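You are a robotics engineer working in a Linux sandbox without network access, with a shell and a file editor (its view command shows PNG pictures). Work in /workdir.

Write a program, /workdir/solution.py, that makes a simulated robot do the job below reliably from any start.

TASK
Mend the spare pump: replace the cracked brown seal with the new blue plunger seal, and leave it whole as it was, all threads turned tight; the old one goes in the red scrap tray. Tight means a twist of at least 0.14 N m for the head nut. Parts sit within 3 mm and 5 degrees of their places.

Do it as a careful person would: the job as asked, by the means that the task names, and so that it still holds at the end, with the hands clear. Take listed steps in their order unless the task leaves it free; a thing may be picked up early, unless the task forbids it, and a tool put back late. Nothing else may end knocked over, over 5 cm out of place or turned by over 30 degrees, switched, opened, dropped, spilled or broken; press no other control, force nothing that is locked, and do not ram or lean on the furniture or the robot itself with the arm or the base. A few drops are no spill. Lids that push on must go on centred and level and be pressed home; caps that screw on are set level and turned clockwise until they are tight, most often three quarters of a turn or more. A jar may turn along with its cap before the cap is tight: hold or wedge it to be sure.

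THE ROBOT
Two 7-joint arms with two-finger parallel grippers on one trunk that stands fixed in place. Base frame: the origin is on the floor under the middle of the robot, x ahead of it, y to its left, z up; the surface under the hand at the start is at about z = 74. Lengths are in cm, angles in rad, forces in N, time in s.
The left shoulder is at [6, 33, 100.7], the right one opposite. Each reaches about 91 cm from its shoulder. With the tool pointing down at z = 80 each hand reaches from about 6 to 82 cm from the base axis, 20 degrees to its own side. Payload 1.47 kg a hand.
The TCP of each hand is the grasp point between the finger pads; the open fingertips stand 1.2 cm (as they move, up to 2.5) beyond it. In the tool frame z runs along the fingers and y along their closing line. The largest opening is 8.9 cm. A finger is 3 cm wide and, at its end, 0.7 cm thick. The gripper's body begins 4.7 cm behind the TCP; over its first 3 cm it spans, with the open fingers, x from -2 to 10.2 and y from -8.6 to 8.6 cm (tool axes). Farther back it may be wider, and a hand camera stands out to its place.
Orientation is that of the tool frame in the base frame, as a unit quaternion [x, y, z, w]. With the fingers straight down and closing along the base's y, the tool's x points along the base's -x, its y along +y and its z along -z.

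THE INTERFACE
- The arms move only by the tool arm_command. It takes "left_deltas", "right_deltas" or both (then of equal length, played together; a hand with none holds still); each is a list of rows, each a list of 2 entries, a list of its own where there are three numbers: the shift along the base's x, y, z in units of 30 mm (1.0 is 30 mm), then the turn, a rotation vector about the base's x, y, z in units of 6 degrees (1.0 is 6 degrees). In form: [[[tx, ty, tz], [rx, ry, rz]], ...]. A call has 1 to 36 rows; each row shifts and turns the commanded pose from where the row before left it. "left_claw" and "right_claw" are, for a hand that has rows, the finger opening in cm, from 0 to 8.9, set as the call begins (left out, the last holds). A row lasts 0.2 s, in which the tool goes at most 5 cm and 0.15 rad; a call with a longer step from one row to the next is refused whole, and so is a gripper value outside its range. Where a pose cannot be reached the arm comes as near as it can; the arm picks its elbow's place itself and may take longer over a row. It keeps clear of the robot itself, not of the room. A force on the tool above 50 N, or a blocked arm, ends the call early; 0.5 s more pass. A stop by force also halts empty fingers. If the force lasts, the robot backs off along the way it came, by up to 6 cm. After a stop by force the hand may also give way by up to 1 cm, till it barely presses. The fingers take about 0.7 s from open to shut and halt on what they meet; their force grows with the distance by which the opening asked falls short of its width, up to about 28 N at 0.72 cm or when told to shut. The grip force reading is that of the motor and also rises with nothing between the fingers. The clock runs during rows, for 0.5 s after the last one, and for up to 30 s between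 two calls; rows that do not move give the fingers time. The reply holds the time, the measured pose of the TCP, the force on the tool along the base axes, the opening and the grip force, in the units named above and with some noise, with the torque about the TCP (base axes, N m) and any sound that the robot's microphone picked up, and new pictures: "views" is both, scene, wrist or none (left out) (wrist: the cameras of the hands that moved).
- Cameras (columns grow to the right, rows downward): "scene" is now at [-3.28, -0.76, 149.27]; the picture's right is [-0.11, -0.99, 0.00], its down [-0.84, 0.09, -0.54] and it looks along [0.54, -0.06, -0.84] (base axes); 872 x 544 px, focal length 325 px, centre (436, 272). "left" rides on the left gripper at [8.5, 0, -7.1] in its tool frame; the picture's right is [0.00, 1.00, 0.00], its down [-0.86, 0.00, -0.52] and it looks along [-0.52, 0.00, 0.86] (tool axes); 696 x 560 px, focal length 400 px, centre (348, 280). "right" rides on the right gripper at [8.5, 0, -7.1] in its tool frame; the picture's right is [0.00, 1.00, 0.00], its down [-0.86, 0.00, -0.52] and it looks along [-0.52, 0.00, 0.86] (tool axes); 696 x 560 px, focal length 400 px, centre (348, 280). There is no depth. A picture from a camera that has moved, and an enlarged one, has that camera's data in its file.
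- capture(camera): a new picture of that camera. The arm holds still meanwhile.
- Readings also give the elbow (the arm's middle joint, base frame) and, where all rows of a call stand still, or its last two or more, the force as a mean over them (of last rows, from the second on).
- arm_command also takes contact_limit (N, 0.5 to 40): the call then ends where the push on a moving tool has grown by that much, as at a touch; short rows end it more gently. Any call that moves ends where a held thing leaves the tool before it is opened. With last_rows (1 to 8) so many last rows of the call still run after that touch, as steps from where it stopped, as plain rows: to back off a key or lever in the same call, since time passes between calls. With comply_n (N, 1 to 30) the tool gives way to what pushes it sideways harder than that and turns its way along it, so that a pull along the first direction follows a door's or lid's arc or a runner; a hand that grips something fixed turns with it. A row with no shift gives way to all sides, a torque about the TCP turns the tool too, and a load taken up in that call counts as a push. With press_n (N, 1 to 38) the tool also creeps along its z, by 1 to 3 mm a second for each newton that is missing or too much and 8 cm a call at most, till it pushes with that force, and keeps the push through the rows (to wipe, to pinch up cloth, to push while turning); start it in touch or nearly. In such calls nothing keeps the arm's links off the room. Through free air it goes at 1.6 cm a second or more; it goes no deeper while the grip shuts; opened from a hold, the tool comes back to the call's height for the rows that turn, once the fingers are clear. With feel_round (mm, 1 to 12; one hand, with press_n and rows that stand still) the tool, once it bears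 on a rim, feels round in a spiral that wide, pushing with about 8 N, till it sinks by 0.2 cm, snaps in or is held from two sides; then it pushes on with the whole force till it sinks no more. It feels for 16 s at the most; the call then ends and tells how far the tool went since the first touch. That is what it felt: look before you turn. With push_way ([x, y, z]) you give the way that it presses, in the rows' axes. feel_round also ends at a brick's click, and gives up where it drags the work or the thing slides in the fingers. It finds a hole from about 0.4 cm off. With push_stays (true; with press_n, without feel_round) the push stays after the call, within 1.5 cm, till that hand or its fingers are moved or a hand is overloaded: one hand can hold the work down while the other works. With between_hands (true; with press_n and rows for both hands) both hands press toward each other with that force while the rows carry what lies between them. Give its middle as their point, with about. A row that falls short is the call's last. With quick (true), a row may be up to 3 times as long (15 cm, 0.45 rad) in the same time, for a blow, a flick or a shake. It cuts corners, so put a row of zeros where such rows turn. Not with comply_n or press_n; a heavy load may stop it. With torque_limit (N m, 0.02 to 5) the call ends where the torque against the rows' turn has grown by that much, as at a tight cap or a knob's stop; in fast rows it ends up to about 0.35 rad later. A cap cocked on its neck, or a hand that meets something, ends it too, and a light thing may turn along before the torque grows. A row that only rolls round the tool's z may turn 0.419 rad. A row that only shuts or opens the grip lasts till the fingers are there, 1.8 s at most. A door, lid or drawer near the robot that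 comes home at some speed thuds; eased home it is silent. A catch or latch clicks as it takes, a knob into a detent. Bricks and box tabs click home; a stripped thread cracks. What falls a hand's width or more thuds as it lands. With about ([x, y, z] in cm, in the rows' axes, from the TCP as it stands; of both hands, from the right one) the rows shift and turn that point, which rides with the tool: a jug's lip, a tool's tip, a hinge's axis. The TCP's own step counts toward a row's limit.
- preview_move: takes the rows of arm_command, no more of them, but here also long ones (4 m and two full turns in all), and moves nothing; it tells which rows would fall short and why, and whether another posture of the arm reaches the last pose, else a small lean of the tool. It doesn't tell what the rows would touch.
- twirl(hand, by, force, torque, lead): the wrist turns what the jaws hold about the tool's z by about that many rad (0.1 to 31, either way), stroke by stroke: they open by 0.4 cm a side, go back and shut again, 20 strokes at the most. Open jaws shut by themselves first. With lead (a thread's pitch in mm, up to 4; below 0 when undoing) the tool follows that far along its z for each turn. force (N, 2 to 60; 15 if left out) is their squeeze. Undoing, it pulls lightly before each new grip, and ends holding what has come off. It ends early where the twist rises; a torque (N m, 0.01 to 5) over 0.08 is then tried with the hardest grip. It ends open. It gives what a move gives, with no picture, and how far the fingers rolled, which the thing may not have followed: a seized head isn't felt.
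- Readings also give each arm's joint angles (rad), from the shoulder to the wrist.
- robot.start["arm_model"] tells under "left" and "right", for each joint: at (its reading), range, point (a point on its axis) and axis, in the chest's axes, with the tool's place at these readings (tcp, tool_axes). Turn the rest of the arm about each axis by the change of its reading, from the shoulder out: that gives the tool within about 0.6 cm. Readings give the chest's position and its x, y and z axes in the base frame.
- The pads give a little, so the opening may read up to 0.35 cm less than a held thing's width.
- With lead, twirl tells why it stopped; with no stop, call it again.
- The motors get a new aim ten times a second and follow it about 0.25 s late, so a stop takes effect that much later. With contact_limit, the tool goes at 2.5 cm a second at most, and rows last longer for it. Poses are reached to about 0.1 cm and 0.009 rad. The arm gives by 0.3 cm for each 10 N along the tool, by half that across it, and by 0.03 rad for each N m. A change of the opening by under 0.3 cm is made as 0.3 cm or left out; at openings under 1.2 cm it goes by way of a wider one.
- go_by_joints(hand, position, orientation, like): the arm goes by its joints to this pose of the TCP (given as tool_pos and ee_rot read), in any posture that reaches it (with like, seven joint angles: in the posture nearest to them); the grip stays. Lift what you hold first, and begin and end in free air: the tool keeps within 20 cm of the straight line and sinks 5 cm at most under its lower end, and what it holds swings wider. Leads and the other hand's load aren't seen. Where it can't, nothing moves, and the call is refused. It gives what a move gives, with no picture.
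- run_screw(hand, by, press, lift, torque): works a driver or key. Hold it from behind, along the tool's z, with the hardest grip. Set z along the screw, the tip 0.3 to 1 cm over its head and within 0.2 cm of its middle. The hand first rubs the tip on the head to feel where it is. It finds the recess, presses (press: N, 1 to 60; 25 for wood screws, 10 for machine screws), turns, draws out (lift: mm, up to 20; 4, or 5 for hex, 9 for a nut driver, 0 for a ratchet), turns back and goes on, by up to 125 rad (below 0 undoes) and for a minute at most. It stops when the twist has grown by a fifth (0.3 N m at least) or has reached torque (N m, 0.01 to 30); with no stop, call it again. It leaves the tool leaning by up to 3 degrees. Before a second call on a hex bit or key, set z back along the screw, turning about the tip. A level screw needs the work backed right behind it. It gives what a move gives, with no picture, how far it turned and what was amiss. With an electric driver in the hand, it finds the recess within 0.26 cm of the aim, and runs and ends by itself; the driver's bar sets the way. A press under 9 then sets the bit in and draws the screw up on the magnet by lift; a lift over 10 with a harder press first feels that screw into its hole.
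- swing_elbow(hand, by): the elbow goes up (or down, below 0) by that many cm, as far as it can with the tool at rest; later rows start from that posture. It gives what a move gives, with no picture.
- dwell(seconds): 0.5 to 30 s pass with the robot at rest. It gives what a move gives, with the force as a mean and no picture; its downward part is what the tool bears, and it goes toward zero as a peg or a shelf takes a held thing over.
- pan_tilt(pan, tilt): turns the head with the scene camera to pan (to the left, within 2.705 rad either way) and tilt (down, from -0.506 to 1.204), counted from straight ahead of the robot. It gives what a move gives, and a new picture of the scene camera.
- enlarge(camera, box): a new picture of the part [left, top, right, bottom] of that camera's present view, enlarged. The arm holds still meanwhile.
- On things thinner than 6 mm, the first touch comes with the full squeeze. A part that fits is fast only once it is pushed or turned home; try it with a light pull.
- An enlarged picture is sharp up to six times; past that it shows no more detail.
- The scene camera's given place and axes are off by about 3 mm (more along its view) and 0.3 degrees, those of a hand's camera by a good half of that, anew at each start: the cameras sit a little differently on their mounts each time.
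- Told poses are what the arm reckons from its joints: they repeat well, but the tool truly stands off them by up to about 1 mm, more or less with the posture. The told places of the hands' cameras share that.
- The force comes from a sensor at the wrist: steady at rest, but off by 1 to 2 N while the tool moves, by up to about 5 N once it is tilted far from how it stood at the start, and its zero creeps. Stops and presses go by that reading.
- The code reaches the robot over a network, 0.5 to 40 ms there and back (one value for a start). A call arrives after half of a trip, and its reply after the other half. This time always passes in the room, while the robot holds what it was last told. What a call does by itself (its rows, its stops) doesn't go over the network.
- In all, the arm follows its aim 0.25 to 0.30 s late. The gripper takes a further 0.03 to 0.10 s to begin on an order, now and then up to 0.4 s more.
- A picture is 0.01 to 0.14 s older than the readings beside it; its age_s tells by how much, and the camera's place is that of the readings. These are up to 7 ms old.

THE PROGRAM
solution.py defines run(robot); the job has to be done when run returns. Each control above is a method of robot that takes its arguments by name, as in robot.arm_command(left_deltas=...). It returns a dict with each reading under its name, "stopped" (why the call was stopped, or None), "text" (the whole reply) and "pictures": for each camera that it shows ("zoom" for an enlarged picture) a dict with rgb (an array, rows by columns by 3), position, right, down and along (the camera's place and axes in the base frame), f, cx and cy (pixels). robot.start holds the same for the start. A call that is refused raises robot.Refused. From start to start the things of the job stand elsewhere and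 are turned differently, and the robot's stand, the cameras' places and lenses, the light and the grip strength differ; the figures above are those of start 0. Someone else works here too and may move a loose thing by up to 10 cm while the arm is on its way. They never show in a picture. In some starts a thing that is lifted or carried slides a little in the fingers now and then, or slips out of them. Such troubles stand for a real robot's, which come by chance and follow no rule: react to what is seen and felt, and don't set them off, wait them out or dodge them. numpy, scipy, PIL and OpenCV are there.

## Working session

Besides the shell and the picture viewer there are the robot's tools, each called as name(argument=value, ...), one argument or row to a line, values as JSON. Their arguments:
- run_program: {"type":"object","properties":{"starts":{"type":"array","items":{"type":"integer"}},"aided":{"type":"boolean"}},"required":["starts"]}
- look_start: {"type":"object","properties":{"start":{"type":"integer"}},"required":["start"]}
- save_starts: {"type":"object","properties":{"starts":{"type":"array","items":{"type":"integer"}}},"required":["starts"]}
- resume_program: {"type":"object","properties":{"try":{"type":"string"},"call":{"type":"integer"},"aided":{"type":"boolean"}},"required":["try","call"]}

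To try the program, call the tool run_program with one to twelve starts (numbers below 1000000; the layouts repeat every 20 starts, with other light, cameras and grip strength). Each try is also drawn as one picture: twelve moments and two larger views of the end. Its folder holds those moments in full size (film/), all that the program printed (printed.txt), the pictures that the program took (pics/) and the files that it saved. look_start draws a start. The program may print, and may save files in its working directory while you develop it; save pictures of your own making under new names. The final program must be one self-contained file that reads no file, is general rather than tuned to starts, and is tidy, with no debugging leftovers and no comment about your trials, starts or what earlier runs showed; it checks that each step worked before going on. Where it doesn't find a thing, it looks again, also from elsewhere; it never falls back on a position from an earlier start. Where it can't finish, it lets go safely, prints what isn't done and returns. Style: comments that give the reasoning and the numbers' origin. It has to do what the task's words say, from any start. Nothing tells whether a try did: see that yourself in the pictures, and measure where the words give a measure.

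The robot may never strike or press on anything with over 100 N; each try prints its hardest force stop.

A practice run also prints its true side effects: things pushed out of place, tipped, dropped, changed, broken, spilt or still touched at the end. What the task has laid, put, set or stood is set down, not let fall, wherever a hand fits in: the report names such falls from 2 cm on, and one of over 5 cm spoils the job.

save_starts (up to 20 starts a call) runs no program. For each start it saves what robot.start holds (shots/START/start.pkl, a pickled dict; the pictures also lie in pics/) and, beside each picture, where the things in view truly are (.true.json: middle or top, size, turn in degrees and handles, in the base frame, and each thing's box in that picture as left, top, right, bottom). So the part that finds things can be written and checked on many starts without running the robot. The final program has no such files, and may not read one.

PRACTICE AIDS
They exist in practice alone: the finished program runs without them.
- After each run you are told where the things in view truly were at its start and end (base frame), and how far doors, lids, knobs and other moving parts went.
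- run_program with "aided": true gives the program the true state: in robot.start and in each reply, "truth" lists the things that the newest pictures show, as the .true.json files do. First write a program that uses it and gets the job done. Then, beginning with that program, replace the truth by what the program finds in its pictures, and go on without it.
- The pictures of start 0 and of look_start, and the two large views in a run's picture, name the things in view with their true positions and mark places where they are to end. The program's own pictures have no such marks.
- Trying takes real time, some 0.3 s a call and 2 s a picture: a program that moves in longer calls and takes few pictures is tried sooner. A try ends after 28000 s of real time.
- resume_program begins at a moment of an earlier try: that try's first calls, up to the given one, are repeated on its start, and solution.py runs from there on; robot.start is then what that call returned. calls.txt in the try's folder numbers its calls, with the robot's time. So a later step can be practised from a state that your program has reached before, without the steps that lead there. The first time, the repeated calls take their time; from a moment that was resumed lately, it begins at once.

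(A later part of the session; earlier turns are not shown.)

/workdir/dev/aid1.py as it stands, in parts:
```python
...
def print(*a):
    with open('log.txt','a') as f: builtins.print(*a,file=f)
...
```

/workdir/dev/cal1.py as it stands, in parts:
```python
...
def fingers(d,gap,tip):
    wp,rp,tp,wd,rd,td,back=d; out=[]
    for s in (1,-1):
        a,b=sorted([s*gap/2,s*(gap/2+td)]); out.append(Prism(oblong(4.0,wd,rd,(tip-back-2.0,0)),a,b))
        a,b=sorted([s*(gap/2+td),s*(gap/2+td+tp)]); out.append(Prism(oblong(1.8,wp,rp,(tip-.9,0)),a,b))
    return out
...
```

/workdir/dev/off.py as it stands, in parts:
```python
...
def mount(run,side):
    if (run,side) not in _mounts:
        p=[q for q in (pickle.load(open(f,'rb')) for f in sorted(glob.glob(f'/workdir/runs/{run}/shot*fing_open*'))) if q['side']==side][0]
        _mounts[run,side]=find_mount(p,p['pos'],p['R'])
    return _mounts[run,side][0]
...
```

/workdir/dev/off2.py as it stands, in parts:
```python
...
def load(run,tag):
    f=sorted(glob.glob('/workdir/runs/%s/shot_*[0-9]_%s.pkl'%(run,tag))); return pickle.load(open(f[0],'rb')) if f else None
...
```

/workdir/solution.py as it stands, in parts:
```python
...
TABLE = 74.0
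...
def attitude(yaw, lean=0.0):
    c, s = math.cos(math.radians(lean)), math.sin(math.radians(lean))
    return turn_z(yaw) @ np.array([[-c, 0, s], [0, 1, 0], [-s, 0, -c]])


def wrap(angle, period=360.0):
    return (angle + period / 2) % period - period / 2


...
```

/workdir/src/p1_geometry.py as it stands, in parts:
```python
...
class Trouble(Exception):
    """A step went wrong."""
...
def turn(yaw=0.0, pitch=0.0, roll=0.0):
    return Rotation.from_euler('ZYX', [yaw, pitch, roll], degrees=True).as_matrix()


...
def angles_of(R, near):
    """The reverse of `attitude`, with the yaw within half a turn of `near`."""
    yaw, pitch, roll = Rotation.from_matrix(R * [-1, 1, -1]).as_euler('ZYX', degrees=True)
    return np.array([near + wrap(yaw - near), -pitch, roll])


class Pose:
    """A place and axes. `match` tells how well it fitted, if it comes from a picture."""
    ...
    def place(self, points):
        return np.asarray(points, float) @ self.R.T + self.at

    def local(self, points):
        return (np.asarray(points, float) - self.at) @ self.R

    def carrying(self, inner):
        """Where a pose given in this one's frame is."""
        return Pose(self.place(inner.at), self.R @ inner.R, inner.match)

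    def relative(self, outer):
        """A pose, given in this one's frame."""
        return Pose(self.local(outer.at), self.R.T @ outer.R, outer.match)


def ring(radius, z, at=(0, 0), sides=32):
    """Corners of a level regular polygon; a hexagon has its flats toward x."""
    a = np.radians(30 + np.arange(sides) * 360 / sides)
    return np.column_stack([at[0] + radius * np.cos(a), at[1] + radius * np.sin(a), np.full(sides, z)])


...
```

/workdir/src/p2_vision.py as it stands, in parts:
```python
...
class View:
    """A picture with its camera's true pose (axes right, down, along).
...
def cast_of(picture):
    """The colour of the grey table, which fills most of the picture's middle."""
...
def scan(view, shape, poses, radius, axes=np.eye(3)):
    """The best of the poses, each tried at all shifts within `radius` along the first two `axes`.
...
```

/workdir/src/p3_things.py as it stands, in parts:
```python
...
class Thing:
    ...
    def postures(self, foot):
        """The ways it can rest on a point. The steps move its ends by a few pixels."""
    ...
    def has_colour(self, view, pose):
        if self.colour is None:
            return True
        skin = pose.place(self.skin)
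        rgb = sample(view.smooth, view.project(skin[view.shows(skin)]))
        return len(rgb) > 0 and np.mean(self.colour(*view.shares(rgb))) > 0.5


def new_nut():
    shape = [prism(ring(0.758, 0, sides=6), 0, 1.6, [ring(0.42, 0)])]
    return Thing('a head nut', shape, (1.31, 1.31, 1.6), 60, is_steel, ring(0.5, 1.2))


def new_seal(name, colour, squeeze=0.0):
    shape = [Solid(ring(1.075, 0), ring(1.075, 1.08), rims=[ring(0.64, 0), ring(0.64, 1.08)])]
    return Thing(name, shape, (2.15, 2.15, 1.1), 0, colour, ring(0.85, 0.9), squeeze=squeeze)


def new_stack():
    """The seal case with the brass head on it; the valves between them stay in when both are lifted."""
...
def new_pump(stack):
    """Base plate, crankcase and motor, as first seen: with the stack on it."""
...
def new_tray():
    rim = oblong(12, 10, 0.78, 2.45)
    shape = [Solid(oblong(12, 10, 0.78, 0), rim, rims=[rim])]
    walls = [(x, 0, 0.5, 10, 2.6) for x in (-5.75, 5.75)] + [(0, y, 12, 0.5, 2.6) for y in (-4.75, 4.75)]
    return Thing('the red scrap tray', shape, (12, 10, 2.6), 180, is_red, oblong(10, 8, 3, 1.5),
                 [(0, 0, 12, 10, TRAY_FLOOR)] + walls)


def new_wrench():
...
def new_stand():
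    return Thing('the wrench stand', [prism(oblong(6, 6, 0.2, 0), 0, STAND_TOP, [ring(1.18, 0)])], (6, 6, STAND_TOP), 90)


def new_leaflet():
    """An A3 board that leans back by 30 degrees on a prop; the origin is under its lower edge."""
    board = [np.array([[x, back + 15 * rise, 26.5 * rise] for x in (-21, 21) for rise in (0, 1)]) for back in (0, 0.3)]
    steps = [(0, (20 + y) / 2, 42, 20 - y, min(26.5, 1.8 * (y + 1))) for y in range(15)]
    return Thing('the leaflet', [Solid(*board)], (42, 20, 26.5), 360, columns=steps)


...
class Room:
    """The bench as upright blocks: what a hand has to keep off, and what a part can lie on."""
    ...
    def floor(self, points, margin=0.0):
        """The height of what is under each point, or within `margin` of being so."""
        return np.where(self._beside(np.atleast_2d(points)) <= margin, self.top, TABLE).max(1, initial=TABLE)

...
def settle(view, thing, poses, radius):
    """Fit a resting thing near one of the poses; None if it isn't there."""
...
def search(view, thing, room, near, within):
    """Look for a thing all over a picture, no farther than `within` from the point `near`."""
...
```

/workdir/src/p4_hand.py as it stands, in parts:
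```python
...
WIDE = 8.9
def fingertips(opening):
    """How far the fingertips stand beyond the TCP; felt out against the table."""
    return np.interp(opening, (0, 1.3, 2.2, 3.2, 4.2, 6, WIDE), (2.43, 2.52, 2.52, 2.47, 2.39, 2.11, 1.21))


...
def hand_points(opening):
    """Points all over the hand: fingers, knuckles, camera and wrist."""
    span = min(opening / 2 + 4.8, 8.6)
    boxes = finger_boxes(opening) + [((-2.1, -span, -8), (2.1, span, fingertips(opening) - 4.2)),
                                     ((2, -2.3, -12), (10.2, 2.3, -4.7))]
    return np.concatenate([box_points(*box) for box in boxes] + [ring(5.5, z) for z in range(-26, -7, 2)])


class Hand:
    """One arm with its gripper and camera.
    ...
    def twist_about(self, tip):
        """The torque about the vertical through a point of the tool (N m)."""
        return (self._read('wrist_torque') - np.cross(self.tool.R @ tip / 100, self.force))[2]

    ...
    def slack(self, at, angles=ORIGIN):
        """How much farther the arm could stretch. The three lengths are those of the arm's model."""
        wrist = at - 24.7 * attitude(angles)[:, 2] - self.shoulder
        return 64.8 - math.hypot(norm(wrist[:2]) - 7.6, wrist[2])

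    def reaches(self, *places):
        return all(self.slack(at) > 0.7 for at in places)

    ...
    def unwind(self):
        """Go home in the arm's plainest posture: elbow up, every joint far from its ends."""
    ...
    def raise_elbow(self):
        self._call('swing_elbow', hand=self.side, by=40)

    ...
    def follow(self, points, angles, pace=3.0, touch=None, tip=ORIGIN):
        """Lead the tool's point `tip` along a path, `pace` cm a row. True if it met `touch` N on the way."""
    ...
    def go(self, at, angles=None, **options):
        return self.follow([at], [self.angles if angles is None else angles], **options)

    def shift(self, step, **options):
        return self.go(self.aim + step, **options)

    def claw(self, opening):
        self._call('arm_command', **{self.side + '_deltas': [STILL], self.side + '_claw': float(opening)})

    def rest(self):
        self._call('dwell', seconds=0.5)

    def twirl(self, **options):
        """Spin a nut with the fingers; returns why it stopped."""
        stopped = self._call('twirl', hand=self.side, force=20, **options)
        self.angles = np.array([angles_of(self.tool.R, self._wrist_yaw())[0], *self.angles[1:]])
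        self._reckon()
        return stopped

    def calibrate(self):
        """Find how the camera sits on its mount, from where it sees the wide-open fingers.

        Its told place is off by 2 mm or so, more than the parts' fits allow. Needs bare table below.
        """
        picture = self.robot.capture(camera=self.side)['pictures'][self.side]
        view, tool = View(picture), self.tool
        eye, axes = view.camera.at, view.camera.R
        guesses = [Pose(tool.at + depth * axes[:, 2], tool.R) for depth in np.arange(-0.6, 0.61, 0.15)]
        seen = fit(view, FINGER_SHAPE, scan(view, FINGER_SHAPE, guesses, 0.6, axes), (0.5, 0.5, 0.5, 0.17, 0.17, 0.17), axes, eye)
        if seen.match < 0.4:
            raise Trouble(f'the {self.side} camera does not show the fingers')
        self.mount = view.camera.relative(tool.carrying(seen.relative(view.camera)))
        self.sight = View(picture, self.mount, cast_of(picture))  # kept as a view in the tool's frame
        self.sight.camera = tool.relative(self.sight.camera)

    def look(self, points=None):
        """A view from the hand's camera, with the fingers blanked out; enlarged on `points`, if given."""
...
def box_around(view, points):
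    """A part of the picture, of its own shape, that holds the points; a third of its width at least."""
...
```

```bash
cd /workdir/src; cat > p5_bench.py <<'E'
# ------------------------------------------------------------- finding, taking and setting down

HOVER = 6.5  # over a grip; the fingertips then clear every loose thing, wherever it has been moved


class Bench:
    """The things on the table, and the handling that is the same for all of them."""

    def __init__(self, robot):
        self.robot, self.hands = robot, [Hand(robot, 'left'), Hand(robot, 'right')]
        self.stack, self.nuts = new_stack(), [new_nut(), new_nut()]
        self.pump, self.tray, self.leaflet = new_pump(self.stack), new_tray(), new_leaflet()
        self.wrench, self.stand = new_wrench(), new_stand()
        self.old_seal = new_seal('the brown seal', is_brown)
        # The new seal is soft: 2 mm under its width holds it with some 2 N and keeps it round.
        self.new_seal = new_seal('the blue seal', is_blue, squeeze=1.95)
        self.things = [self.pump, self.stack, *self.nuts, self.old_seal, self.new_seal,
                       self.tray, self.wrench, self.stand, self.leaflet]
        self.white = None

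    def room(self, without=None):
        left_out = [without] + [hand.load for hand in self.hands]
        return Room([thing for thing in self.things if thing not in left_out])

    def hand_for(self, *places):
        """The left hand if it reaches them all, as the pump's open end is on its side; else the right."""
        for hand in self.hands:
            if hand.reaches(*places):
                return hand
        raise Trouble('neither hand reaches')

    # ----- getting about

    def headroom(self, hand, at, angles, body):
        """The point, raised till hand and load pass over all that is within 2 cm of them."""
        points = body @ attitude(angles).T + at
        # A load goes low, where a slip does least harm; but a small one over the tray's rim.
        least = TABLE + (1.5 if hand.load is self.stack else 3.2)
        return at + UP * max(0, (np.maximum(self.room().floor(points, 2) + 1.5, least) - points[:, 2]).max())

    def travel(self, hand, at, angles, opening=None, stay_clear=False):
        """Go to a pose over whatever is in the way, with the other hand at home."""
        for other in self.hands:
            if other is not hand:
                self.retire(other)
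        if opening is not None and abs(hand.opening - opening) > 0.3:
            hand.claw(opening)
        body = hand_points(hand.opening)
        if hand.load:
            body = np.vstack([body, hand.hold.place(hand.load.corners)])
        path, turns = np.linspace(hand.aim, at, 41), np.linspace(hand.angles, angles, 41)
        if hand.load:
            path[1:-1, 2] = min(hand.aim[2], at[2])
        heights = np.array([self.headroom(hand, *station, body)[2] for station in zip(path, turns)])
        # One hump at most, with slopes gentle enough that the lagging arm doesn't cut their corners.
        heights = np.minimum(np.maximum.accumulate(heights), np.maximum.accumulate(heights[::-1])[::-1])
        way = np.linspace(0, norm((at - hand.aim)[:2]) + 0.15 * norm(angles - hand.angles), 41)
        path[:, 2] = (heights - 1.5 * abs(way - way[:, None])).max(1)
        if path[0, 2] > hand.aim[2] + 0.3:
            hand.go(path[0])
        hand.follow(path, turns)
        if path[-1, 2] > at[2] + 0.01 and not stay_clear:
            hand.go(at, pace=2)

    def retire(self, hand):
        if norm(hand.aim - hand.home[0]) > 1:
            self.travel(hand, *hand.home)

    # ----- finding

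    def scene(self, pan=0.0):
        picture = self.robot.pan_tilt(pan=pan, tilt=0.95)['pictures']['scene']
        if self.white is None:
            self.white = cast_of(picture)
        return View(picture, white=self.white)

    def survey(self):
        """Find everything before anything is taken apart, and check the hands' cameras."""
        for hand in self.hands:
            hand.unwind()
        ahead, pump = np.array([50, 0, TABLE]), self.pump
        for pan in (0.0, 0.35, -0.35):
            view = self.scene(pan)
            pump.pose = pump.pose or search(view, pump, self.room(), ahead, 50)
            if pump.pose is None:
                continue
            self.stack.pose = pump.pose.carrying(Pose(UP * DECK))
            behind = [pump.pose.carrying(Pose([x, 22, 0], turn(yaw))) for x in (-9, 9) for yaw in range(-30, 31, 3)]
            self.leaflet.pose = self.leaflet.pose or scan(view, self.leaflet.shape, behind, 14)
            for thing in (self.wrench, self.tray, self.new_seal):
                thing.pose = thing.pose or search(view, thing, self.room(), ahead, 50)
            if self.wrench.pose and self.tray.pose:
                break
        else:
            raise Trouble('the pump, the wrench and the tray are not all in sight')
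        self.stand.pose = self.wrench.pose
        for hand, beyond in zip(self.hands[::-1], (40, -20)):
            self.calibrate(hand, beyond)
        if self.new_seal.pose is None:
            self.hunt(self.new_seal)

    def calibrate(self, hand, beyond):
        """Over the bare table beyond the pump's end, looking outward; if need be, turned a little."""
        for aside in (0, 35, -35):
            angles = np.array([180 - (90 + aside) * hand.sign, 0, 0])
            self.travel(hand, self.pump.pose.place([beyond, -8, 14]), angles, WIDE, stay_clear=True)
            if hand.calibrate():
                return
        raise Trouble(f'the {hand.side} camera does not show its fingers')

    def see(self, view, thing, within=25):
        """Whether a view shows the thing, where it was or elsewhere; notes its pose if so."""
        near = thing.middle if thing.pose else self.pump.pose.at
        pose = None
        if thing.pose:
            foot = np.append(near[:2], self.room(thing).floor(near)[0] if thing.small else TABLE)
            pose = settle(view, thing, thing.postures(foot), 1.3)
        pose = pose or search(view, thing, self.room(thing), near, within)
        if pose is None:
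            return False
        if thing is self.stack and abs(wrap(pose.yaw - thing.pose.yaw)) > 90:
            pose.R = turn(180) @ pose.R  # its ends look alike, but are to go back as they were
        thing.pose = pose
        return True

    def peer(self, spot):
        """A hand's view of a spot on the table from 20 cm up, or from as near there as it gets."""
        at = np.append(spot[:2], TABLE + 20)
        hand = max(self.hands, key=lambda h: (h.load is not None, min(h.slack(at), 1), -norm(h.aim - at)))
        while hand.slack(at + UP * 4) < 1:
            at[:2] += (hand.shoulder - at)[:2] / norm((hand.shoulder - at)[:2])
        self.travel(hand, at, np.array([hand.facing(at), 0, 0]), None if hand.load else WIDE, stay_clear=True)
        return hand.look()

    def views_about(self, centre):
        """Ever farther views in search of something that was last at `centre`."""
        yield self.peer(centre)
        for hand in self.hands:
            if hand.load is None:
                self.retire(hand)
        whole = self.scene()
        box = box_around(whole, centre + 15 * ring(1, 0, sides=8))
        yield View(self.robot.enlarge(camera='scene', box=box)['pictures']['zoom'], white=self.white)
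        yield whole
        # The pump hides the strip behind it from the head.
        behind = self.pump.pose.place([[x, 6, 0] for x in (0, 18, -18, 36)])
        for spot in [*sorted(behind, key=lambda spot: norm(spot - centre)), *(centre + ring(13, 0, sides=4))]:
            yield self.peer(spot)

    def hunt(self, thing):
        centre = thing.middle if thing.pose else self.pump.pose.at
        if not any(self.see(view, thing, 60) for view in self.views_about(np.append(centre[:2], TABLE))):
            raise Trouble(f'{thing.name} is nowhere to be seen')

    # ----- taking

    def best_grip(self, thing, hands):
        """The hand, TCP and angles that take a resting thing with the most room about them."""
        pose, room, width = thing.pose, self.room(thing), thing.size[1]
        level = pose.place(thing.corners)[:, 2].min()
        lying = pose.tilt > 45
        if lying:
            first, step = math.degrees(math.atan2(pose.R[1, 2], pose.R[0, 2])), 180
        else:
            first, step = (pose.yaw + 30, 60) if thing.period == 60 else (pose.yaw, thing.period or 15)
        body, options = hand_points(width + 2), []
        for hand, yaw, lean in itertools.product(hands, first + np.arange(-360, 540, step), (0, 12, 24, -12, -24)):
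            if abs(yaw - hand.facing(pose.at)) > 145 or (lean and not thing.small):
                continue
            # A lying part, or one under a leaning hand, is taken by the corner of the fingers that
            # is, or will be, the lowest. The stack is taken higher, to keep them off the crankcase.
            angles = np.array([yaw, lean, 0])
            edge = 0.7 * np.sign(lean) if lean else -0.7 * lying
            at = thing.middle - attitude(angles) @ [edge, 0, fingertips(width) - 0.4]
            tips = at + np.array([[x, 0, fingertips(width)] for x in (-1.5, 1.5)]) @ attitude(angles).T
            at[2] += level + (0.23 if thing.small else 0.7) - tips[:, 2].min()
            gap = room.gap(body @ attitude(angles).T + at, level)
            if gap > 0.25 and hand.slack(at + UP * HOVER, angles) > 0.7:
                cost = abs(yaw - hand.angles[0]) / 600 + abs(yaw - hand.facing(at)) / 900 + (0.8 + abs(lean) / 100) * (lean != 0)
                options.append((min(gap, 1.5) - cost - hands.index(hand), hand, at, angles))
        if not options:
            raise Trouble(f'there is no room to take {thing.name}')
        return max(options, key=lambda option: option[0])[1:]

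    def grasp(self, hand, thing, at, angles):
        """Come straight down from above the thing, and shut on it."""
        hand.go(np.append(at[:2], hand.aim[2]), angles)
        if hand.go(at, pace=0.5, touch=5) and hand.aim[2] > at[2] + 0.3:
            raise Trouble(f'the fingers met something on the way to {thing.name}')
        self.shut_on(hand, thing)

    def shut_on(self, hand, thing, width=None):
        hand.claw(thing.squeeze)
        if not -0.45 < hand.opening - (width or thing.size[1]) < 0.35:
            raise Trouble(f'the fingers did not shut on {thing.name}')
        hand.load, hand.hold = thing, hand.tool.relative(thing.pose)
        hand.hold.at[1] -= hand.hold.place(thing.centre)[1]  # the jaws have centred it

    def pick(self, thing, hands):
        """Take a loose thing from wherever it now lies; returns the hand that has it."""
        for _ in range(6):
            hand, at, angles = self.best_grip(thing, hands)
            self.travel(hand, at + UP * HOVER, angles, thing.size[1] + 2, stay_clear=True)
            if not self.see(hand.look(), thing):
                self.hunt(thing)
                continue
            taker, at, angles = self.best_grip(thing, hands)
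            if taker is hand and norm((at - hand.aim)[:2]) < 1.3 and norm(angles - hand.angles) < 35:
                self.grasp(hand, thing, at, angles)
                hand.shift(UP * 1.5, pace=0.5)
                return hand
        raise Trouble(f'{thing.name} could not be taken')

    def take(self, thing, *places):
        """Take a thing upright, from straight above, in a hand that reaches the places.

        Where the first grip cannot be such a one, the thing is set down in the open and taken again.
        """
        able = [hand for hand in self.hands if hand.reaches(*places)]
        for _ in range(4):
            hand = self.pick(thing, able + [hand for hand in self.hands if hand not in able])
            if hand in able and hand.hold.tilt < 5:
                return hand
            self.park(hand, hand if hand in able else self.hand_for(*places))
        raise Trouble(f'{thing.name} could not be taken squarely')

    # ----- setting down

    def resting_place(self, hand, spot, angles):
        """The TCP at which the load touches down on a spot."""
        held = Pose(ORIGIN, attitude(angles)).carrying(hand.hold)
        return spot - np.append(held.place(hand.load.centre)[:2], held.place(hand.load.corners)[:, 2].min())

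    def set_down(self, hand, spot, angles):
        thing, at = hand.load, self.resting_place(hand, spot, angles)
        self.travel(hand, at + UP * 1.8, angles)
        hand.go(at - UP * 0.6, pace=0.15, touch=3 if thing.small else 6)
        self.release(hand, Pose(spot, turn(hand.tool.carrying(hand.hold).yaw)))
        hand.shift(UP * HOVER)

    def release(self, hand, pose):
        thing, hand.load = hand.load, None
        thing.pose = pose
        hand.claw(hand.opening + 1.6)

    def park(self, hand, taker=None):
        """Set the load down on the nearest open spot; upright, if it was lying, and in the taker's reach."""
        thing, room, pump = hand.load, self.room(), self.pump.pose
        # The hand can lean 65 degrees before its body meets the table; the part rocks upright from there.
        lean = -65 if thing.small and hand.hold.tilt > 85 else hand.angles[1]
        body = np.vstack([hand_points(thing.size[1] + 2), hand.hold.place(thing.corners)])
        # The table's front edge is 28 cm from the pump. Its open end is the emptiest part.
        spots = pump.place([[x, y, 0] for x in range(-36, 40, 3) for y in range(-21, 1, 3)])
        for spot in sorted(spots, key=lambda spot: norm((spot - hand.aim)[:2]) + 0.5 * pump.local(spot)[0]):
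            if room.gap(spot[None], TABLE) < 5.5 or not (taker or hand).reaches(spot + UP * 10):
                continue
            facing = hand.facing(spot)
            handy = facing if lean < -30 else np.clip(hand.angles[0], facing - 90, facing + 90)
            for yaw in handy + np.array([0, 20, -20, 40, -40]):
                angles = np.array([yaw, lean, 0])
                at = self.resting_place(hand, spot, angles)
                if hand.slack(at + UP * HOVER, angles) > 1 and room.gap(body @ attitude(angles).T + at, TABLE) > 2.5:
                    return self.set_down(hand, spot, angles)
        raise Trouble(f'there is no room to set {thing.name} down')


E
cat > p6_job.py <<'E'
# ----------------------------------------------------------------------------------- the job

FINGER_TIGHT = 0.1  # N m; the fingers slip on a nut from 0.13 N m on, short of what is asked
TIGHT = 0.33        # N m; the 0.14 that is asked, with room for the reading's scatter of 0.05


class Job(Bench):
    """The repair, step by step. Each step begins by looking, so that it can be tried again."""

    def on_pump(self, x, height=0.0, yaw=0.0):
        return self.pump.pose.carrying(Pose([x, 0, DECK + height], turn(yaw)))

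    def slanted(self, hand):
        """Angles for work on the pump: the camera 30 degrees off its axis, so that no stud is in the way."""
        return np.array([180 + wrap(self.pump.pose.yaw + 90 - 120 * hand.sign), 0, 0])

    @property
    def fitter(self):
        return self.hand_for(*[self.on_pump(x, 12).at for x in STUDS])

    # ----- looking at the pump

    def stack_on_pump(self):
        """The stack's pose if it is on the studs, else None."""
        hand, seat = self.fitter, self.on_pump(0)
        self.travel(hand, seat.at + UP * 12, self.slanted(hand) + [30 * hand.sign, 0, 0], WIDE)
        view = hand.look()
        guesses = [self.on_pump(0, height, yaw) for height in np.arange(0, 2.1, 0.3) for yaw in (-2, -1, 0, 1, 2)]
        rough = scan(view, self.stack.shape, guesses, 1.4)
        pose = fit(view, self.stack.shape, rough, (0.3, 0.3, 0.3, 1, 1, 1))
        return pose if pose.match > 0.35 and self.stack.has_colour(view, pose) else None

    def nut_on(self, k):
        """The pose of the nut on a stud, else None."""
        hand, seat = self.fitter, self.on_pump(STUDS[k], HEAD_TOP)
        self.travel(hand, seat.at + UP * 6, self.slanted(hand), 3)
        view, shape = hand.look(seat.place(ring(1.5, 1))), self.nuts[k].shape
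        guesses = [Pose(seat.at + UP * rise, turn(yaw)) for rise in np.arange(0, 1.4, 0.1) for yaw in range(0, 60, 10)]
        rough = scan(view, shape, guesses, 0.06)
        pose = fit(view, shape, rough, (0.03, 0.03, 0.3, 0.01, 0.01, 8))
        return pose if pose.match > 0.45 else None

    def seal_on(self, hand, seal, x):
        """The pose of that seal on the plunger at x, else None."""
        seat = self.on_pump(x)
        self.travel(hand, seat.at + UP * 8.5, self.slanted(hand), 4.2)
        view = hand.look(seat.place(ring(2, 1)))
        guesses = [Pose(seat.at + UP * rise) for rise in np.arange(0, PLUNGER_TOP + 0.1, 0.1)]
        rough = scan(view, seal.shape, guesses, 0.1)
        pose = fit(view, seal.shape, rough, (0.04, 0.04, 0.3, 2, 2, 0.01))
        return pose if pose.match > 0.4 and seal.has_colour(view, pose) else None

    def measure_pump(self):
        pose = self.stack_on_pump()
        if pose is None:
            raise Trouble('the pump head is not to be seen from above')
        self.pump.pose = Pose(np.append(pose.at[:2], TABLE), turn(pose.yaw))
        self.stack.pose = self.on_pump(0)

    # ----- fitting a held thing

    def find_in_fingers(self, hand):
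        """Measure the load's pose in the hand. A small part that has slid can't be told exactly."""
        thing = hand.load
        view = hand.look(hand.tool.carrying(hand.hold).place(thing.corners))
        tool, expected = view.tool, view.tool.carrying(hand.hold)
        if thing.small:
            rough = scan(view, thing.shape, [expected], 1.0, tool.R)
            pose = fit(view, thing.shape, rough, (0.2, 0.2, 0.005, 0.5, 2, 5), tool.R, rough.place(thing.centre))
            if pose.match < 0.4 or norm(pose.at - expected.at) > 0.2 or not thing.has_colour(view, pose):
                raise Trouble(f'{thing.name} has slid in the fingers')
            hand.hold = Pose(tool.local(pose.at), hand.hold.R)
            return
        # Between flat pads a thing can only slide along them and turn about the closing line.
        guesses = [tool.carrying(Pose(ORIGIN, turn(0, pitch))).carrying(hand.hold) for pitch in np.arange(-12, 12.1, 1.5)]
        rough = scan(view, thing.shape, guesses, 1.2, tool.R[:, [0, 2, 1]])
        pose = fit(view, thing.shape, rough, (0.1, 0.1, 0.1, 0.7, 1, 0.7), tool.R, tool.at)
        if pose.match < 0.3:
            raise Trouble(f'{thing.name} is not to be made out in the fingers')
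        hand.hold = tool.relative(pose)

    def line_up(self, hand, goal, height, near_yaw):
        """Bring the load to `height` over its goal, by what the camera shows of it in the fingers."""
        def tool():
            pose = Pose(goal.at + UP * height, goal.R).carrying(hand.hold.relative(Pose(ORIGIN)))
            return pose.at, angles_of(pose.R, near_yaw)

        self.travel(hand, *tool())
        self.find_in_fingers(hand)
        hand.go(*tool(), pace=1)

    def line_up_small(self, hand, seat, height):
        """The same for a nut or seal, whose turn is free."""
        angles = self.slanted(hand)
        self.line_up(hand, Pose(seat.at, attitude(angles) @ hand.hold.R), height, angles[0])

    def height_over(self, hand, goal):
        return hand.tool.place(hand.hold.at)[2] - goal.at[2]

    def ease_down(self, hand, goal, enough):
        """Lower the load into a close fit, till it is within `enough` of its goal. False if it won't go.

        Where it catches, the hand leans on it a little and gives way to the push from the side.
        """
        hand.rest()
        free = hand.force
        for _ in range(8):
            hand.shift(-UP * (self.height_over(hand, goal) + 0.2), pace=0.3, touch=4)
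            if self.height_over(hand, goal) < enough:
                return True
            hand.shift(-UP * 0.2)
            push = hand.force - free
            # The arm gives 0.015 cm for each N from the side.
            hand.shift(np.append(np.clip(0.03 * push[:2], -0.1, 0.1), 0.2))
        return False

    # ----- taking it apart

    def remove_nut(self, k):
        hand, nut = self.fitter, self.nuts[k]
        pose = self.nut_on(k)
        if pose is None:
            if nut.pose is None:
                raise Trouble('a head nut is not to be seen on its stud')
            return self.park(self.take(nut, self.on_pump(STUDS[k], 12).at))
        self.close_over(hand, nut, pose)
        for _ in range(6):
            stopped = hand.twirl(by=-31, lead=-PITCH)
            if 'come off' in stopped:
                break
            if 'nothing' in stopped:
                raise Trouble('the fingers lost the nut')
        else:
            raise Trouble('the nut does not come off')
        hand.load, hand.hold = nut, Pose([0, 0, fingertips(1.3) + 0.25], attitude(ORIGIN) @ turn(30))
        hand.shift(UP * 2.2, pace=0.5)
        hand.raise_elbow()
        self.park(hand)

    def close_over(self, hand, nut, pose):
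        """Bring the open fingers down beside the flats of a nut on its stud."""
        nut.pose = pose
        angles = hand.angles + [wrap(pose.yaw + 30 - hand.angles[0], 60), 0, 0]
        hand.go(np.append(pose.at[:2], hand.aim[2]), angles)
        at = pose.at + UP * (fingertips(1.3) + 0.23)
        if hand.go(at, pace=0.5, touch=5) and hand.aim[2] > at[2] + 0.3:
            raise Trouble('the fingers met something on the way to a nut')

    def remove_stack(self):
        hand, stack = self.fitter, self.stack
        pose = self.stack_on_pump()
        if pose is None:
            return self.hunt(stack)
        stack.pose = pose
        hand.claw(6.5)
        angles = np.array([hand.angles[0] + wrap(pose.yaw - hand.angles[0], 180), 0, 0])
        self.grasp(hand, stack, pose.at + UP * (fingertips(4.2) + 0.7), angles)
        # It weighs 10 N; much more than that means that it has caught on the studs.
        if hand.shift(UP * (STUD_TOP + 1.8), pace=0.5, touch=25):
            raise Trouble('the head does not come off the studs')
        self.park(hand)

    def find_old_seal(self):
        for x in PLUNGERS:
            self.old_seal.pose = self.seal_on(self.fitter, self.old_seal, x)
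            if self.old_seal.pose:
                self.plunger = x
                return
        raise Trouble('neither plunger shows a brown seal')

    def pull_off(self, hand, seal):
        """Lift a seal off the plunger; False if it isn't on it."""
        pose = self.seal_on(hand, seal, self.plunger)
        if pose is None:
            return False
        seal.pose = pose
        self.grasp(hand, seal, pose.at + UP * (fingertips(2.15) + 0.23), hand.angles)
        if hand.shift(UP * (PLUNGER_TOP + 1), pace=0.4, touch=20):
            raise Trouble(f'{seal.name} does not come off the plunger')
        return True

    def scrap_old_seal(self):
        seal, tray, over = self.old_seal, self.tray, self.on_pump(self.plunger, 11).at
        hand = next((hand for hand in self.hands if hand.reaches(over, tray.middle + UP * 11)), self.fitter)
        if norm(seal.middle - over) > 12 or not self.pull_off(hand, seal):
            hand = self.take(seal, tray.middle + UP * 11)
        for _ in range(5):
            above = tray.middle + UP * 11
            if not hand.reaches(above):
                self.park(hand, self.hand_for(above))
                hand = self.take(seal, above)
            angles = np.array([np.clip(hand.angles[0], hand.facing(above) - 90, hand.facing(above) + 90), 0, 0])
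            self.travel(hand, above - UP * 3, angles, stay_clear=True)
            if not self.see(hand.look(), tray):
                self.hunt(tray)
            elif norm((tray.middle - hand.aim)[:2]) < 3:
                break
        self.set_down(hand, tray.pose.at + UP * TRAY_FLOOR, hand.angles)
        view = hand.look()
        if not (self.see(view, tray) and self.see(view, seal) and (abs(tray.pose.local(seal.middle)[:2]) < (5.5, 4.5)).all()):
            raise Trouble('the brown seal is not in the tray')

    # ----- putting it together

    def fit_new_seal(self):
        seal, seat = self.new_seal, self.on_pump(self.plunger)
        if norm((seal.middle - seat.at)[:2]) < 1:
            hand = self.fitter
            pose = self.seal_on(hand, seal, self.plunger)
            if pose and pose.at[2] - seat.at[2] < 0.15:
                return
            if pose and self.pull_off(hand, seal):
                self.park(hand)
        hand = self.take(seal, seat.at + UP * 11)
        self.line_up_small(hand, seat, PLUNGER_TOP + 1.2)
        hand.shift(-UP * (self.height_over(hand, seat) - 0.3), pace=0.15, touch=3)
        self.release(hand, seat)
        # Press it home with the fingertips, one on each side of the plunger.
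        hand.go(seat.at + UP * (PLUNGER_TOP + 1.3 + fingertips(1.5)), pace=1)
        hand.claw(1.5)
        hand.go(seat.at + UP * (0.7 + fingertips(1.5)), pace=0.15, touch=8)
        hand.shift(UP * 3, pace=1)
        pose = self.seal_on(hand, seal, self.plunger)
        if pose is None or pose.at[2] - seat.at[2] > 0.15 or pose.tilt > 4:
            raise Trouble('the blue seal is not home on its plunger')

    def replace_stack(self):
        stack, seat = self.stack, self.on_pump(0)
        if norm((stack.middle - seat.at)[:2]) < 3:
            pose = self.stack_on_pump()
            if pose and pose.at[2] - seat.at[2] < 0.15:
                return
            self.remove_stack()
        hand = self.take(stack, *[self.on_pump(x, 12).at for x in STUDS])
        self.line_up(hand, seat, STUD_TOP + 1.6, hand.facing(seat.at))
        if not self.ease_down(hand, seat, 0.3):
            raise Trouble('the head does not go down over the studs')
        self.release(hand, seat)
        hand.shift(UP * HOVER)
        pose = self.stack_on_pump()
        if pose is None or norm(pose.at - seat.at) > 0.2:
            raise Trouble('the head is not down on its seat')

    def replace_nut(self, k):
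        hand, nut, seat = self.fitter, self.nuts[k], self.on_pump(STUDS[k], HEAD_TOP)
        pose = norm((nut.middle - seat.at)[:2]) < 1.5 and self.nut_on(k)
        if pose:
            self.close_over(hand, nut, pose)
        else:
            hand = self.take(nut, *[self.on_pump(x, 12).at for x in STUDS])
            self.line_up_small(hand, seat, STUD_TOP - HEAD_TOP + 1.6)
            self.start_on_stud(hand, seat)
            hand.load, nut.pose = None, seat
        for _ in range(5):
            if hand.twirl(by=31, lead=PITCH, torque=FINGER_TIGHT):
                break
        hand.claw(3)
        hand.shift(UP * 3.5, pace=1)
        hand.raise_elbow()
        pose = self.nut_on(k)
        if pose is None or pose.at[2] - seat.at[2] > 0.2:
            raise Trouble('a head nut has not run down')
        nut.pose = pose

    def start_on_stud(self, hand, seat):
        """Set the nut over the stud's end. Off centre it stops on the stud's top, half a cm higher."""
        centre = hand.aim
        for offset in [ORIGIN, *ring(0.1, 0, sides=6)]:
            hand.go(np.append((centre + offset)[:2], hand.aim[2]))
            hand.shift(-UP * (self.height_over(hand, seat) - THREAD + 0.3), pace=0.12, touch=3)
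            if self.height_over(hand, seat) < THREAD + 0.25:
                return
            hand.shift(UP * 0.6, pace=0.5)
        raise Trouble('the nut does not go over its stud')

    # ----- the wrench

    def find_wrench(self, hand):
        """Measure the stand and the wrench in it, which leans by a degree or so; False if it is empty."""
        stand, wrench = self.stand, self.wrench
        above = stand.pose.at + UP * 19
        self.travel(hand, above, np.array([180 + wrap(stand.pose.yaw + 90, 180), 0, 0]), WIDE)
        view = hand.look()
        pose = settle(view, stand, [Pose(stand.pose.at, turn(stand.pose.yaw + yaw)) for yaw in (-3, 0, 3)], 2)
        if pose is None:
            raise Trouble('the wrench stand is not to be seen')
        stand.pose = pose
        foot = pose.at + UP * STAND_FLOOR
        rough = scan(view, wrench.shape[:1], [Pose(foot, turn(pose.yaw + yaw)) for yaw in range(-30, 31, 3)], 0.5)
        wrench.pose = fit(view, wrench.shape[:1], rough, (0.2, 0.2, 0.1, 0.01, 0.01, 3))
        return wrench.pose.match > 0.4 and wrench.has_colour(view, wrench.pose)

    def take_wrench(self):
        """By the handle, with the hand leaning 40 degrees: upright it would not reach the far nut."""
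        wrench = self.wrench
        hand = self.hand_for(self.stand.pose.at + UP * 19) if False else self.hands[1]
        if not self.find_wrench(hand):
            raise Trouble('the wrench is not in its stand')
        angles = np.array([90 + wrap(wrench.pose.yaw - 90, 180), 40, 0])
        handle, along = wrench.pose.place(UP * HANDLE), attitude(angles)[:, 2]
        self.travel(hand, handle - 6 * along, angles, 4)
        if hand.go(handle - along, pace=0.5, touch=5):
            raise Trouble('the fingers met something on the way to the wrench')
        self.shut_on(hand, wrench, 1.6)
        if hand.shift(UP * (STAND_TOP + 1), pace=0.4, touch=15):
            raise Trouble('the wrench does not come out of its stand')
        return hand

    def wrench_goal(self, hand, foot, yaw, period):
        """The wrench's pose on a point, in that one of its like turns that leaves the hand room to tighten."""
        ahead = hand.tool.carrying(hand.hold).yaw - hand.angles[0]
        # Leaning so, the wrist turns freely between yaws of 20 and 100.
        return Pose(foot, turn(ahead + 70 + wrap(yaw - ahead - 70, period)))

    def tighten(self, k):
        hand = next((hand for hand in self.hands if hand.load is self.wrench), None) or self.take_wrench()
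        goal = self.wrench_goal(hand, self.on_pump(STUDS[k], HEAD_TOP).at, self.nuts[k].pose.yaw, 60)
        self.line_up(hand, goal, 3.3, 70)
        tip = hand.hold.at
        hand.rest()
        free, angles = hand.twist_about(tip), hand.angles
        tries = [(ORIGIN, yaw) for yaw in (0, -6, 6)] + [(offset, 0) for offset in ring(0.12, 0, sides=6)]
        for offset, yaw in tries:
            hand.go(goal.at + offset + UP * 2.1, angles + [yaw, 0, 0], tip=tip, pace=1)
            hand.go(goal.at + offset, tip=tip, pace=0.15, touch=4)
            if self.height_over(hand, goal) < 0.7:
                break
        else:
            raise Trouble('the socket does not go over the nut')
        socket = hand.aim + attitude(hand.angles) @ tip
        twist = 0
        while twist < TIGHT and hand.angles[0] > 22:
            hand.go(socket, hand.angles - [4, 0, 0], tip=tip)
            twist = hand.twist_about(tip) - free
        hand.go(socket, hand.angles + [4, 0, 0], tip=tip)
        self.nuts[k].pose = Pose(goal.at, turn(hand.tool.carrying(hand.hold).yaw))
        hand.shift(UP * 3.3, pace=0.4, touch=15)
        if twist < TIGHT:
            raise Trouble('the nut is not tight yet')

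    def return_wrench(self):
        hand = self.hands[1]
        if hand.load:
            goal = self.wrench_goal(hand, self.stand.pose.at + UP * STAND_FLOOR, self.wrench.pose.yaw, 180)
            self.line_up(hand, goal, STAND_TOP + 1.3, 90)
            if not self.ease_down(hand, goal, 0.5):
                raise Trouble('the wrench does not go into its stand')
            self.release(hand, goal)
            hand.shift(-5 * attitude(hand.angles)[:, 2], pace=1)
        if not self.find_wrench(hand):
            raise Trouble('the wrench is not back in its stand')

    # ----- all of it

    def regroup(self, trouble):
        """After a mishap: note where a dropped thing fell, and get the hand free of the work."""
        for hand in self.hands:
            thing = hand.load
            if isinstance(trouble, Dropped) and thing:
                fallen = hand.tool.carrying(hand.hold)
                hand.load = None
                thing.pose = Pose(np.append(fallen.at[:2], self.room(thing).floor(fallen.at)[0]), turn(fallen.yaw))
            elif thing and thing is not self.wrench:
                self.park(hand)
            elif thing is None and norm(hand.aim - hand.home[0]) > 1:
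                hand.claw(max(hand.opening, 3))
                hand.shift(UP * 3, pace=1)

    def insist(self, step, *arguments):
        for attempts_left in (3, 2, 1, 0):
            try:
                return step(*arguments)
            except Trouble as trouble:
                self.regroup(trouble)
                if not attempts_left:
                    raise

    def steps(self):
        return [('finding the things', self.survey), ('measuring the pump', self.measure_pump),
                ('undoing the first nut', self.remove_nut, 0), ('undoing the second nut', self.remove_nut, 1),
                ('lifting the head off', self.remove_stack), ('finding the brown seal', self.find_old_seal),
                ('scrapping the brown seal', self.scrap_old_seal), ('fitting the blue seal', self.fit_new_seal),
                ('putting the head back', self.replace_stack),
                ('running the first nut down', self.replace_nut, 1), ('running the second nut down', self.replace_nut, 0),
                ('tightening the first nut', self.tighten, 1), ('tightening the second nut', self.tighten, 0),
                ('putting the wrench back', self.return_wrench)]


def run(robot):
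    job = Job(robot)
    steps = job.steps()
    try:
        while steps:
            job.insist(*steps[0][1:])
            steps.pop(0)
        print('The pump is mended.')
    except (Trouble, robot.Refused) as trouble:
        print(f'Stopped, as {trouble}. Not done: ' + ', '.join(step[0] for step in steps) + '.')
    for hand in job.hands:
        job.retire(hand)
E
python3 - <<'E'
s=open('/workdir/src/p4_hand.py').read()
s=s.replace("""        if seen.match < 0.4:
            raise Trouble(f'the {self.side} camera does not show the fingers')
""","""        if seen.match < 0.4:
            return False
""").replace("""        self.sight.camera = tool.relative(self.sight.camera)
""","""        self.sight.camera = tool.relative(self.sight.camera)
        return True
""")
open('/workdir/src/p4_hand.py','w').write(s)
E
cat > /workdir/dev/wrap.py <<'E'


# ======================= DEV WRAPPER (not in the final program)
import builtins, pickle, traceback, functools, time as _time
np.set_printoptions(precision=2, suppress=True, linewidth=200)
_D = dict(depth=0, n=0, t=0, truth=None, job=None, view=None)
def log(*a):
    with open('log.txt', 'a') as f: builtins.print('%5.0f' % _D['t'], ' ' * _D['depth'], *a, file=f)
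def _fmt(x):
    if isinstance(x, Pose): return 'P%s y%.1f t%.1f m%.2f' % (x.at, x.yaw, x.tilt, x.match)
    if isinstance(x, Thing): return x.name.split()[-2 if 'seal' in x.name[-5:] else -1]
    if isinstance(x, Hand): return x.side[0].upper()
    if isinstance(x, View): return 'v%d' % getattr(x, 'n', -1)
    if isinstance(x, (tuple, list)): return '(' + ' '.join(map(_fmt, x)) + ')'
    if isinstance(x, float): return '%.2f' % x
    return str(x)
def _trace(cls, names, enter=False):
    for name in names.split():
        def mk(f, name=name):
            @functools.wraps(f)
            def g(self, *a, **k):
                if enter: log('>', name, *map(_fmt, a))
                _D['depth'] += enter
                try: r = f(self, *a, **k)
                except Exception as e:
                    _D['depth'] -= enter
                    if not getattr(e, 'told', 0): log('!!', name, repr(e)); e.told = 1
                    raise
                _D['depth'] -= enter
                if not enter:
                    x = ''
                    if name == 'see': x = _fmt(a[1].pose) + _err(a[1])
                    if name in ('find_in_fingers', 'shut_on'): x = 'hold ' + _fmt(a[0].hold) + ' open %.2f' % a[0].opening + _err(a[0].load, a[0].tool.carrying(a[0].hold))
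                    if name == 'find_wrench': x = _fmt(self.stand.pose) + ' ' + _fmt(self.wrench.pose)
                    log(name, *map(_fmt, a), '->', _fmt(r), x)
                return r
            return g
        if hasattr(cls, name): setattr(cls, name, mk(getattr(cls, name)))
def _err(thing, pose=None):
    pose = pose or thing.pose
    if not _D['truth'] or pose is None: return ''
    key = {'nut': 'nut', 'case': 'seal case'}.get(_fmt(thing), _fmt(thing)); m = pose.place(thing.centre)
    c = [t for t in _D['truth'] if key in t['name'] and 'centre' in t]
    if not c: return ' (no truth)'
    t = min(c, key=lambda t: norm(t['centre'] - m))
    return ' ERR %s yaw %.0f tilt %s' % (m - t['centre'] - [0, 0, key == 'seal case'], wrap(pose.yaw - t['yaw'], thing.period or 1e-9), t['tilt'])
_trace(Bench, 'survey hunt pick take park set_down', True)
_trace(Bench, 'see shut_on')
_trace(Job, 'measure_pump remove_nut remove_stack find_old_seal scrap_old_seal fit_new_seal replace_stack replace_nut take_wrench tighten return_wrench regroup ease_down start_on_stud', True)
_trace(Job, 'stack_on_pump nut_on seal_on find_in_fingers find_wrench')
_trace(Hand, 'twirl calibrate raise_elbow')
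_follow = Hand.follow
def _f(self, points, angles, **k):
    try: r = _follow(self, points, angles, **k)
    finally:
        if k.get('touch') or VERBOSE or k.get('tip') is not None:
            tip = k.get('tip', ORIGIN)
            log('.', _fmt(self), 'to', np.array(points[-1]), 'is', self.tool.place(tip), self.angles.round(1), 'F', self.force, 'tw %.2f' % self.twist_about(tip), 'TOUCH' if locals().get('r') else '')
    return r
Hand.follow = _f
_vinit = View.__init__
def _v(self, picture, mount=Pose(ORIGIN), white=1.0):
    _vinit(self, picture, mount, white); self.n = _D['n']; _D['n'] += 1
    h = _D['job'] and [(x.side, x.tool.at, x.tool.R, x.opening, x.hold and (x.hold.at, x.hold.R)) for x in _D['job'].hands]
    p = dict(picture, rgb=cv2.imencode('.png', np.asarray(picture['rgb']))[1], mount=(mount.at, mount.R), white=white, truth=_D['truth'], hands=h)
    pickle.dump(p, open('v%03d.pkl' % self.n, 'wb'))
View.__init__ = _v
class _Robot:
    def __init__(s, r): s.r = r; s.start = r.start; s.Refused = r.Refused
    def __getattr__(s, name):
        def f(**k):
            r = getattr(s.r, name)(**k); _D['t'] = r.get('time_s', _D['t']); _D['truth'] = r.get('truth')
            if r.get('stopped') and 'as much as was asked' not in r['stopped'] and name != 'twirl': log('STOP', name, r['stopped'][:200])
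            if name == 'preview_move' and 'fall short' in r['text']: log('PREVIEW', r['text'][:200])
            if 'sound' in r.get('text', '').lower() or 'heard' in r.get('text', '').lower(): log('SOUND', [l for l in r['text'].split('\n') if 'sound' in l.lower() or 'heard' in l.lower()])
            return r
        return f
_jinit = Job.__init__
def _j(self, robot): _jinit(self, robot); _D['job'] = self
Job.__init__ = _j
_run = run
VERBOSE = 0
def run(robot):
    try: _run(_Robot(robot))
    except Exception: log(traceback.format_exc()); print('CRASH', traceback.format_exc()[-300:])
    log('END cpu %.0f' % _time.process_time())
E
cat > /workdir/dev/mk.sh <<'E'
#!/bin/bash
# mk.sh [final|extra.py]
cd /workdir; cat src/p*.py > solution.py
if [ "$1" != final ]; then cat dev/wrap.py >> solution.py; [ -n "$1" ] && cat "$1" >> solution.py; fi
python3 -m py_compile solution.py && (python3 -m pyflakes solution.py 2>/dev/null; wc -l solution.py)
E
chmod +x /workdir/dev/mk.sh; /workdir/dev/mk.sh; cat >> /workdir/dev/off2.py <<'E'
def V(run,n):
    p=pickle.load(open(glob.glob('/workdir/runs/%s/v%03d.pkl'%(run,n))[0],'rb')); p['rgb']=cv2.imdecode(p['rgb'],1)
    v=View(p,Pose(*p['mount']),p['white']); v.p=p; return v
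E
```

```text
1464 solution.py
```

run_program(
  starts=[0],
  aided=true,
)

```text
start 0: the program ran to its end; ended at 595 s after 236 calls; force stops 0; side effects: none; picture: runs/022_start0/film.png
truly, at the start (base frame, cm): blue plunger seal middle [39.6, 17.8, 74.5], turned -154.0 degrees; seal case middle [56.5, 15.0, 83.4], turned -90.0 degrees; brass pump head middle [56.5, 15.0, 86.2], turned -90.0 degrees; head nut middle [56.5, 20.6, 87.8], turned -90.0 degrees; head nut middle [56.5, 9.4, 87.8], turned -90.0 degrees; red scrap tray top [39.8, -14.2, 74.4], turned -171.0 degrees; tee socket wrench middle [57.0, -18.0, 79.5], turned -90.0 degrees; red scrap tray middle [39.8, -14.2, 75.3], turned -171.0 degrees
truly, at the end (base frame, cm): blue plunger seal middle [56.5, 17.1, 82.3], turned -90.0 degrees; blue plunger seal middle [56.6, 12.8, 83.7], turned -126.0 degrees; seal case middle [56.4, 38.9, 75.6], turned -44.0 degrees; brass pump head middle [56.4, 38.9, 78.4], turned -44.0 degrees; head nut middle [56.5, 29.9, 74.8], turned -63.0 degrees; head nut middle [47.4, 29.9, 74.8], turned -64.0 degrees; cracked brown seal middle [40.0, -14.1, 74.9], turned -89.0 degrees; red scrap tray top [39.8, -14.2, 74.4], turned -171.0 degrees
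Stopped, as the blue seal has slid in the fingers. Not done: fitting the blue seal, putting the head back, running the first nut down, running the second nut down, tightening the first nut, tightening the second nut, putting the wrench back.
```

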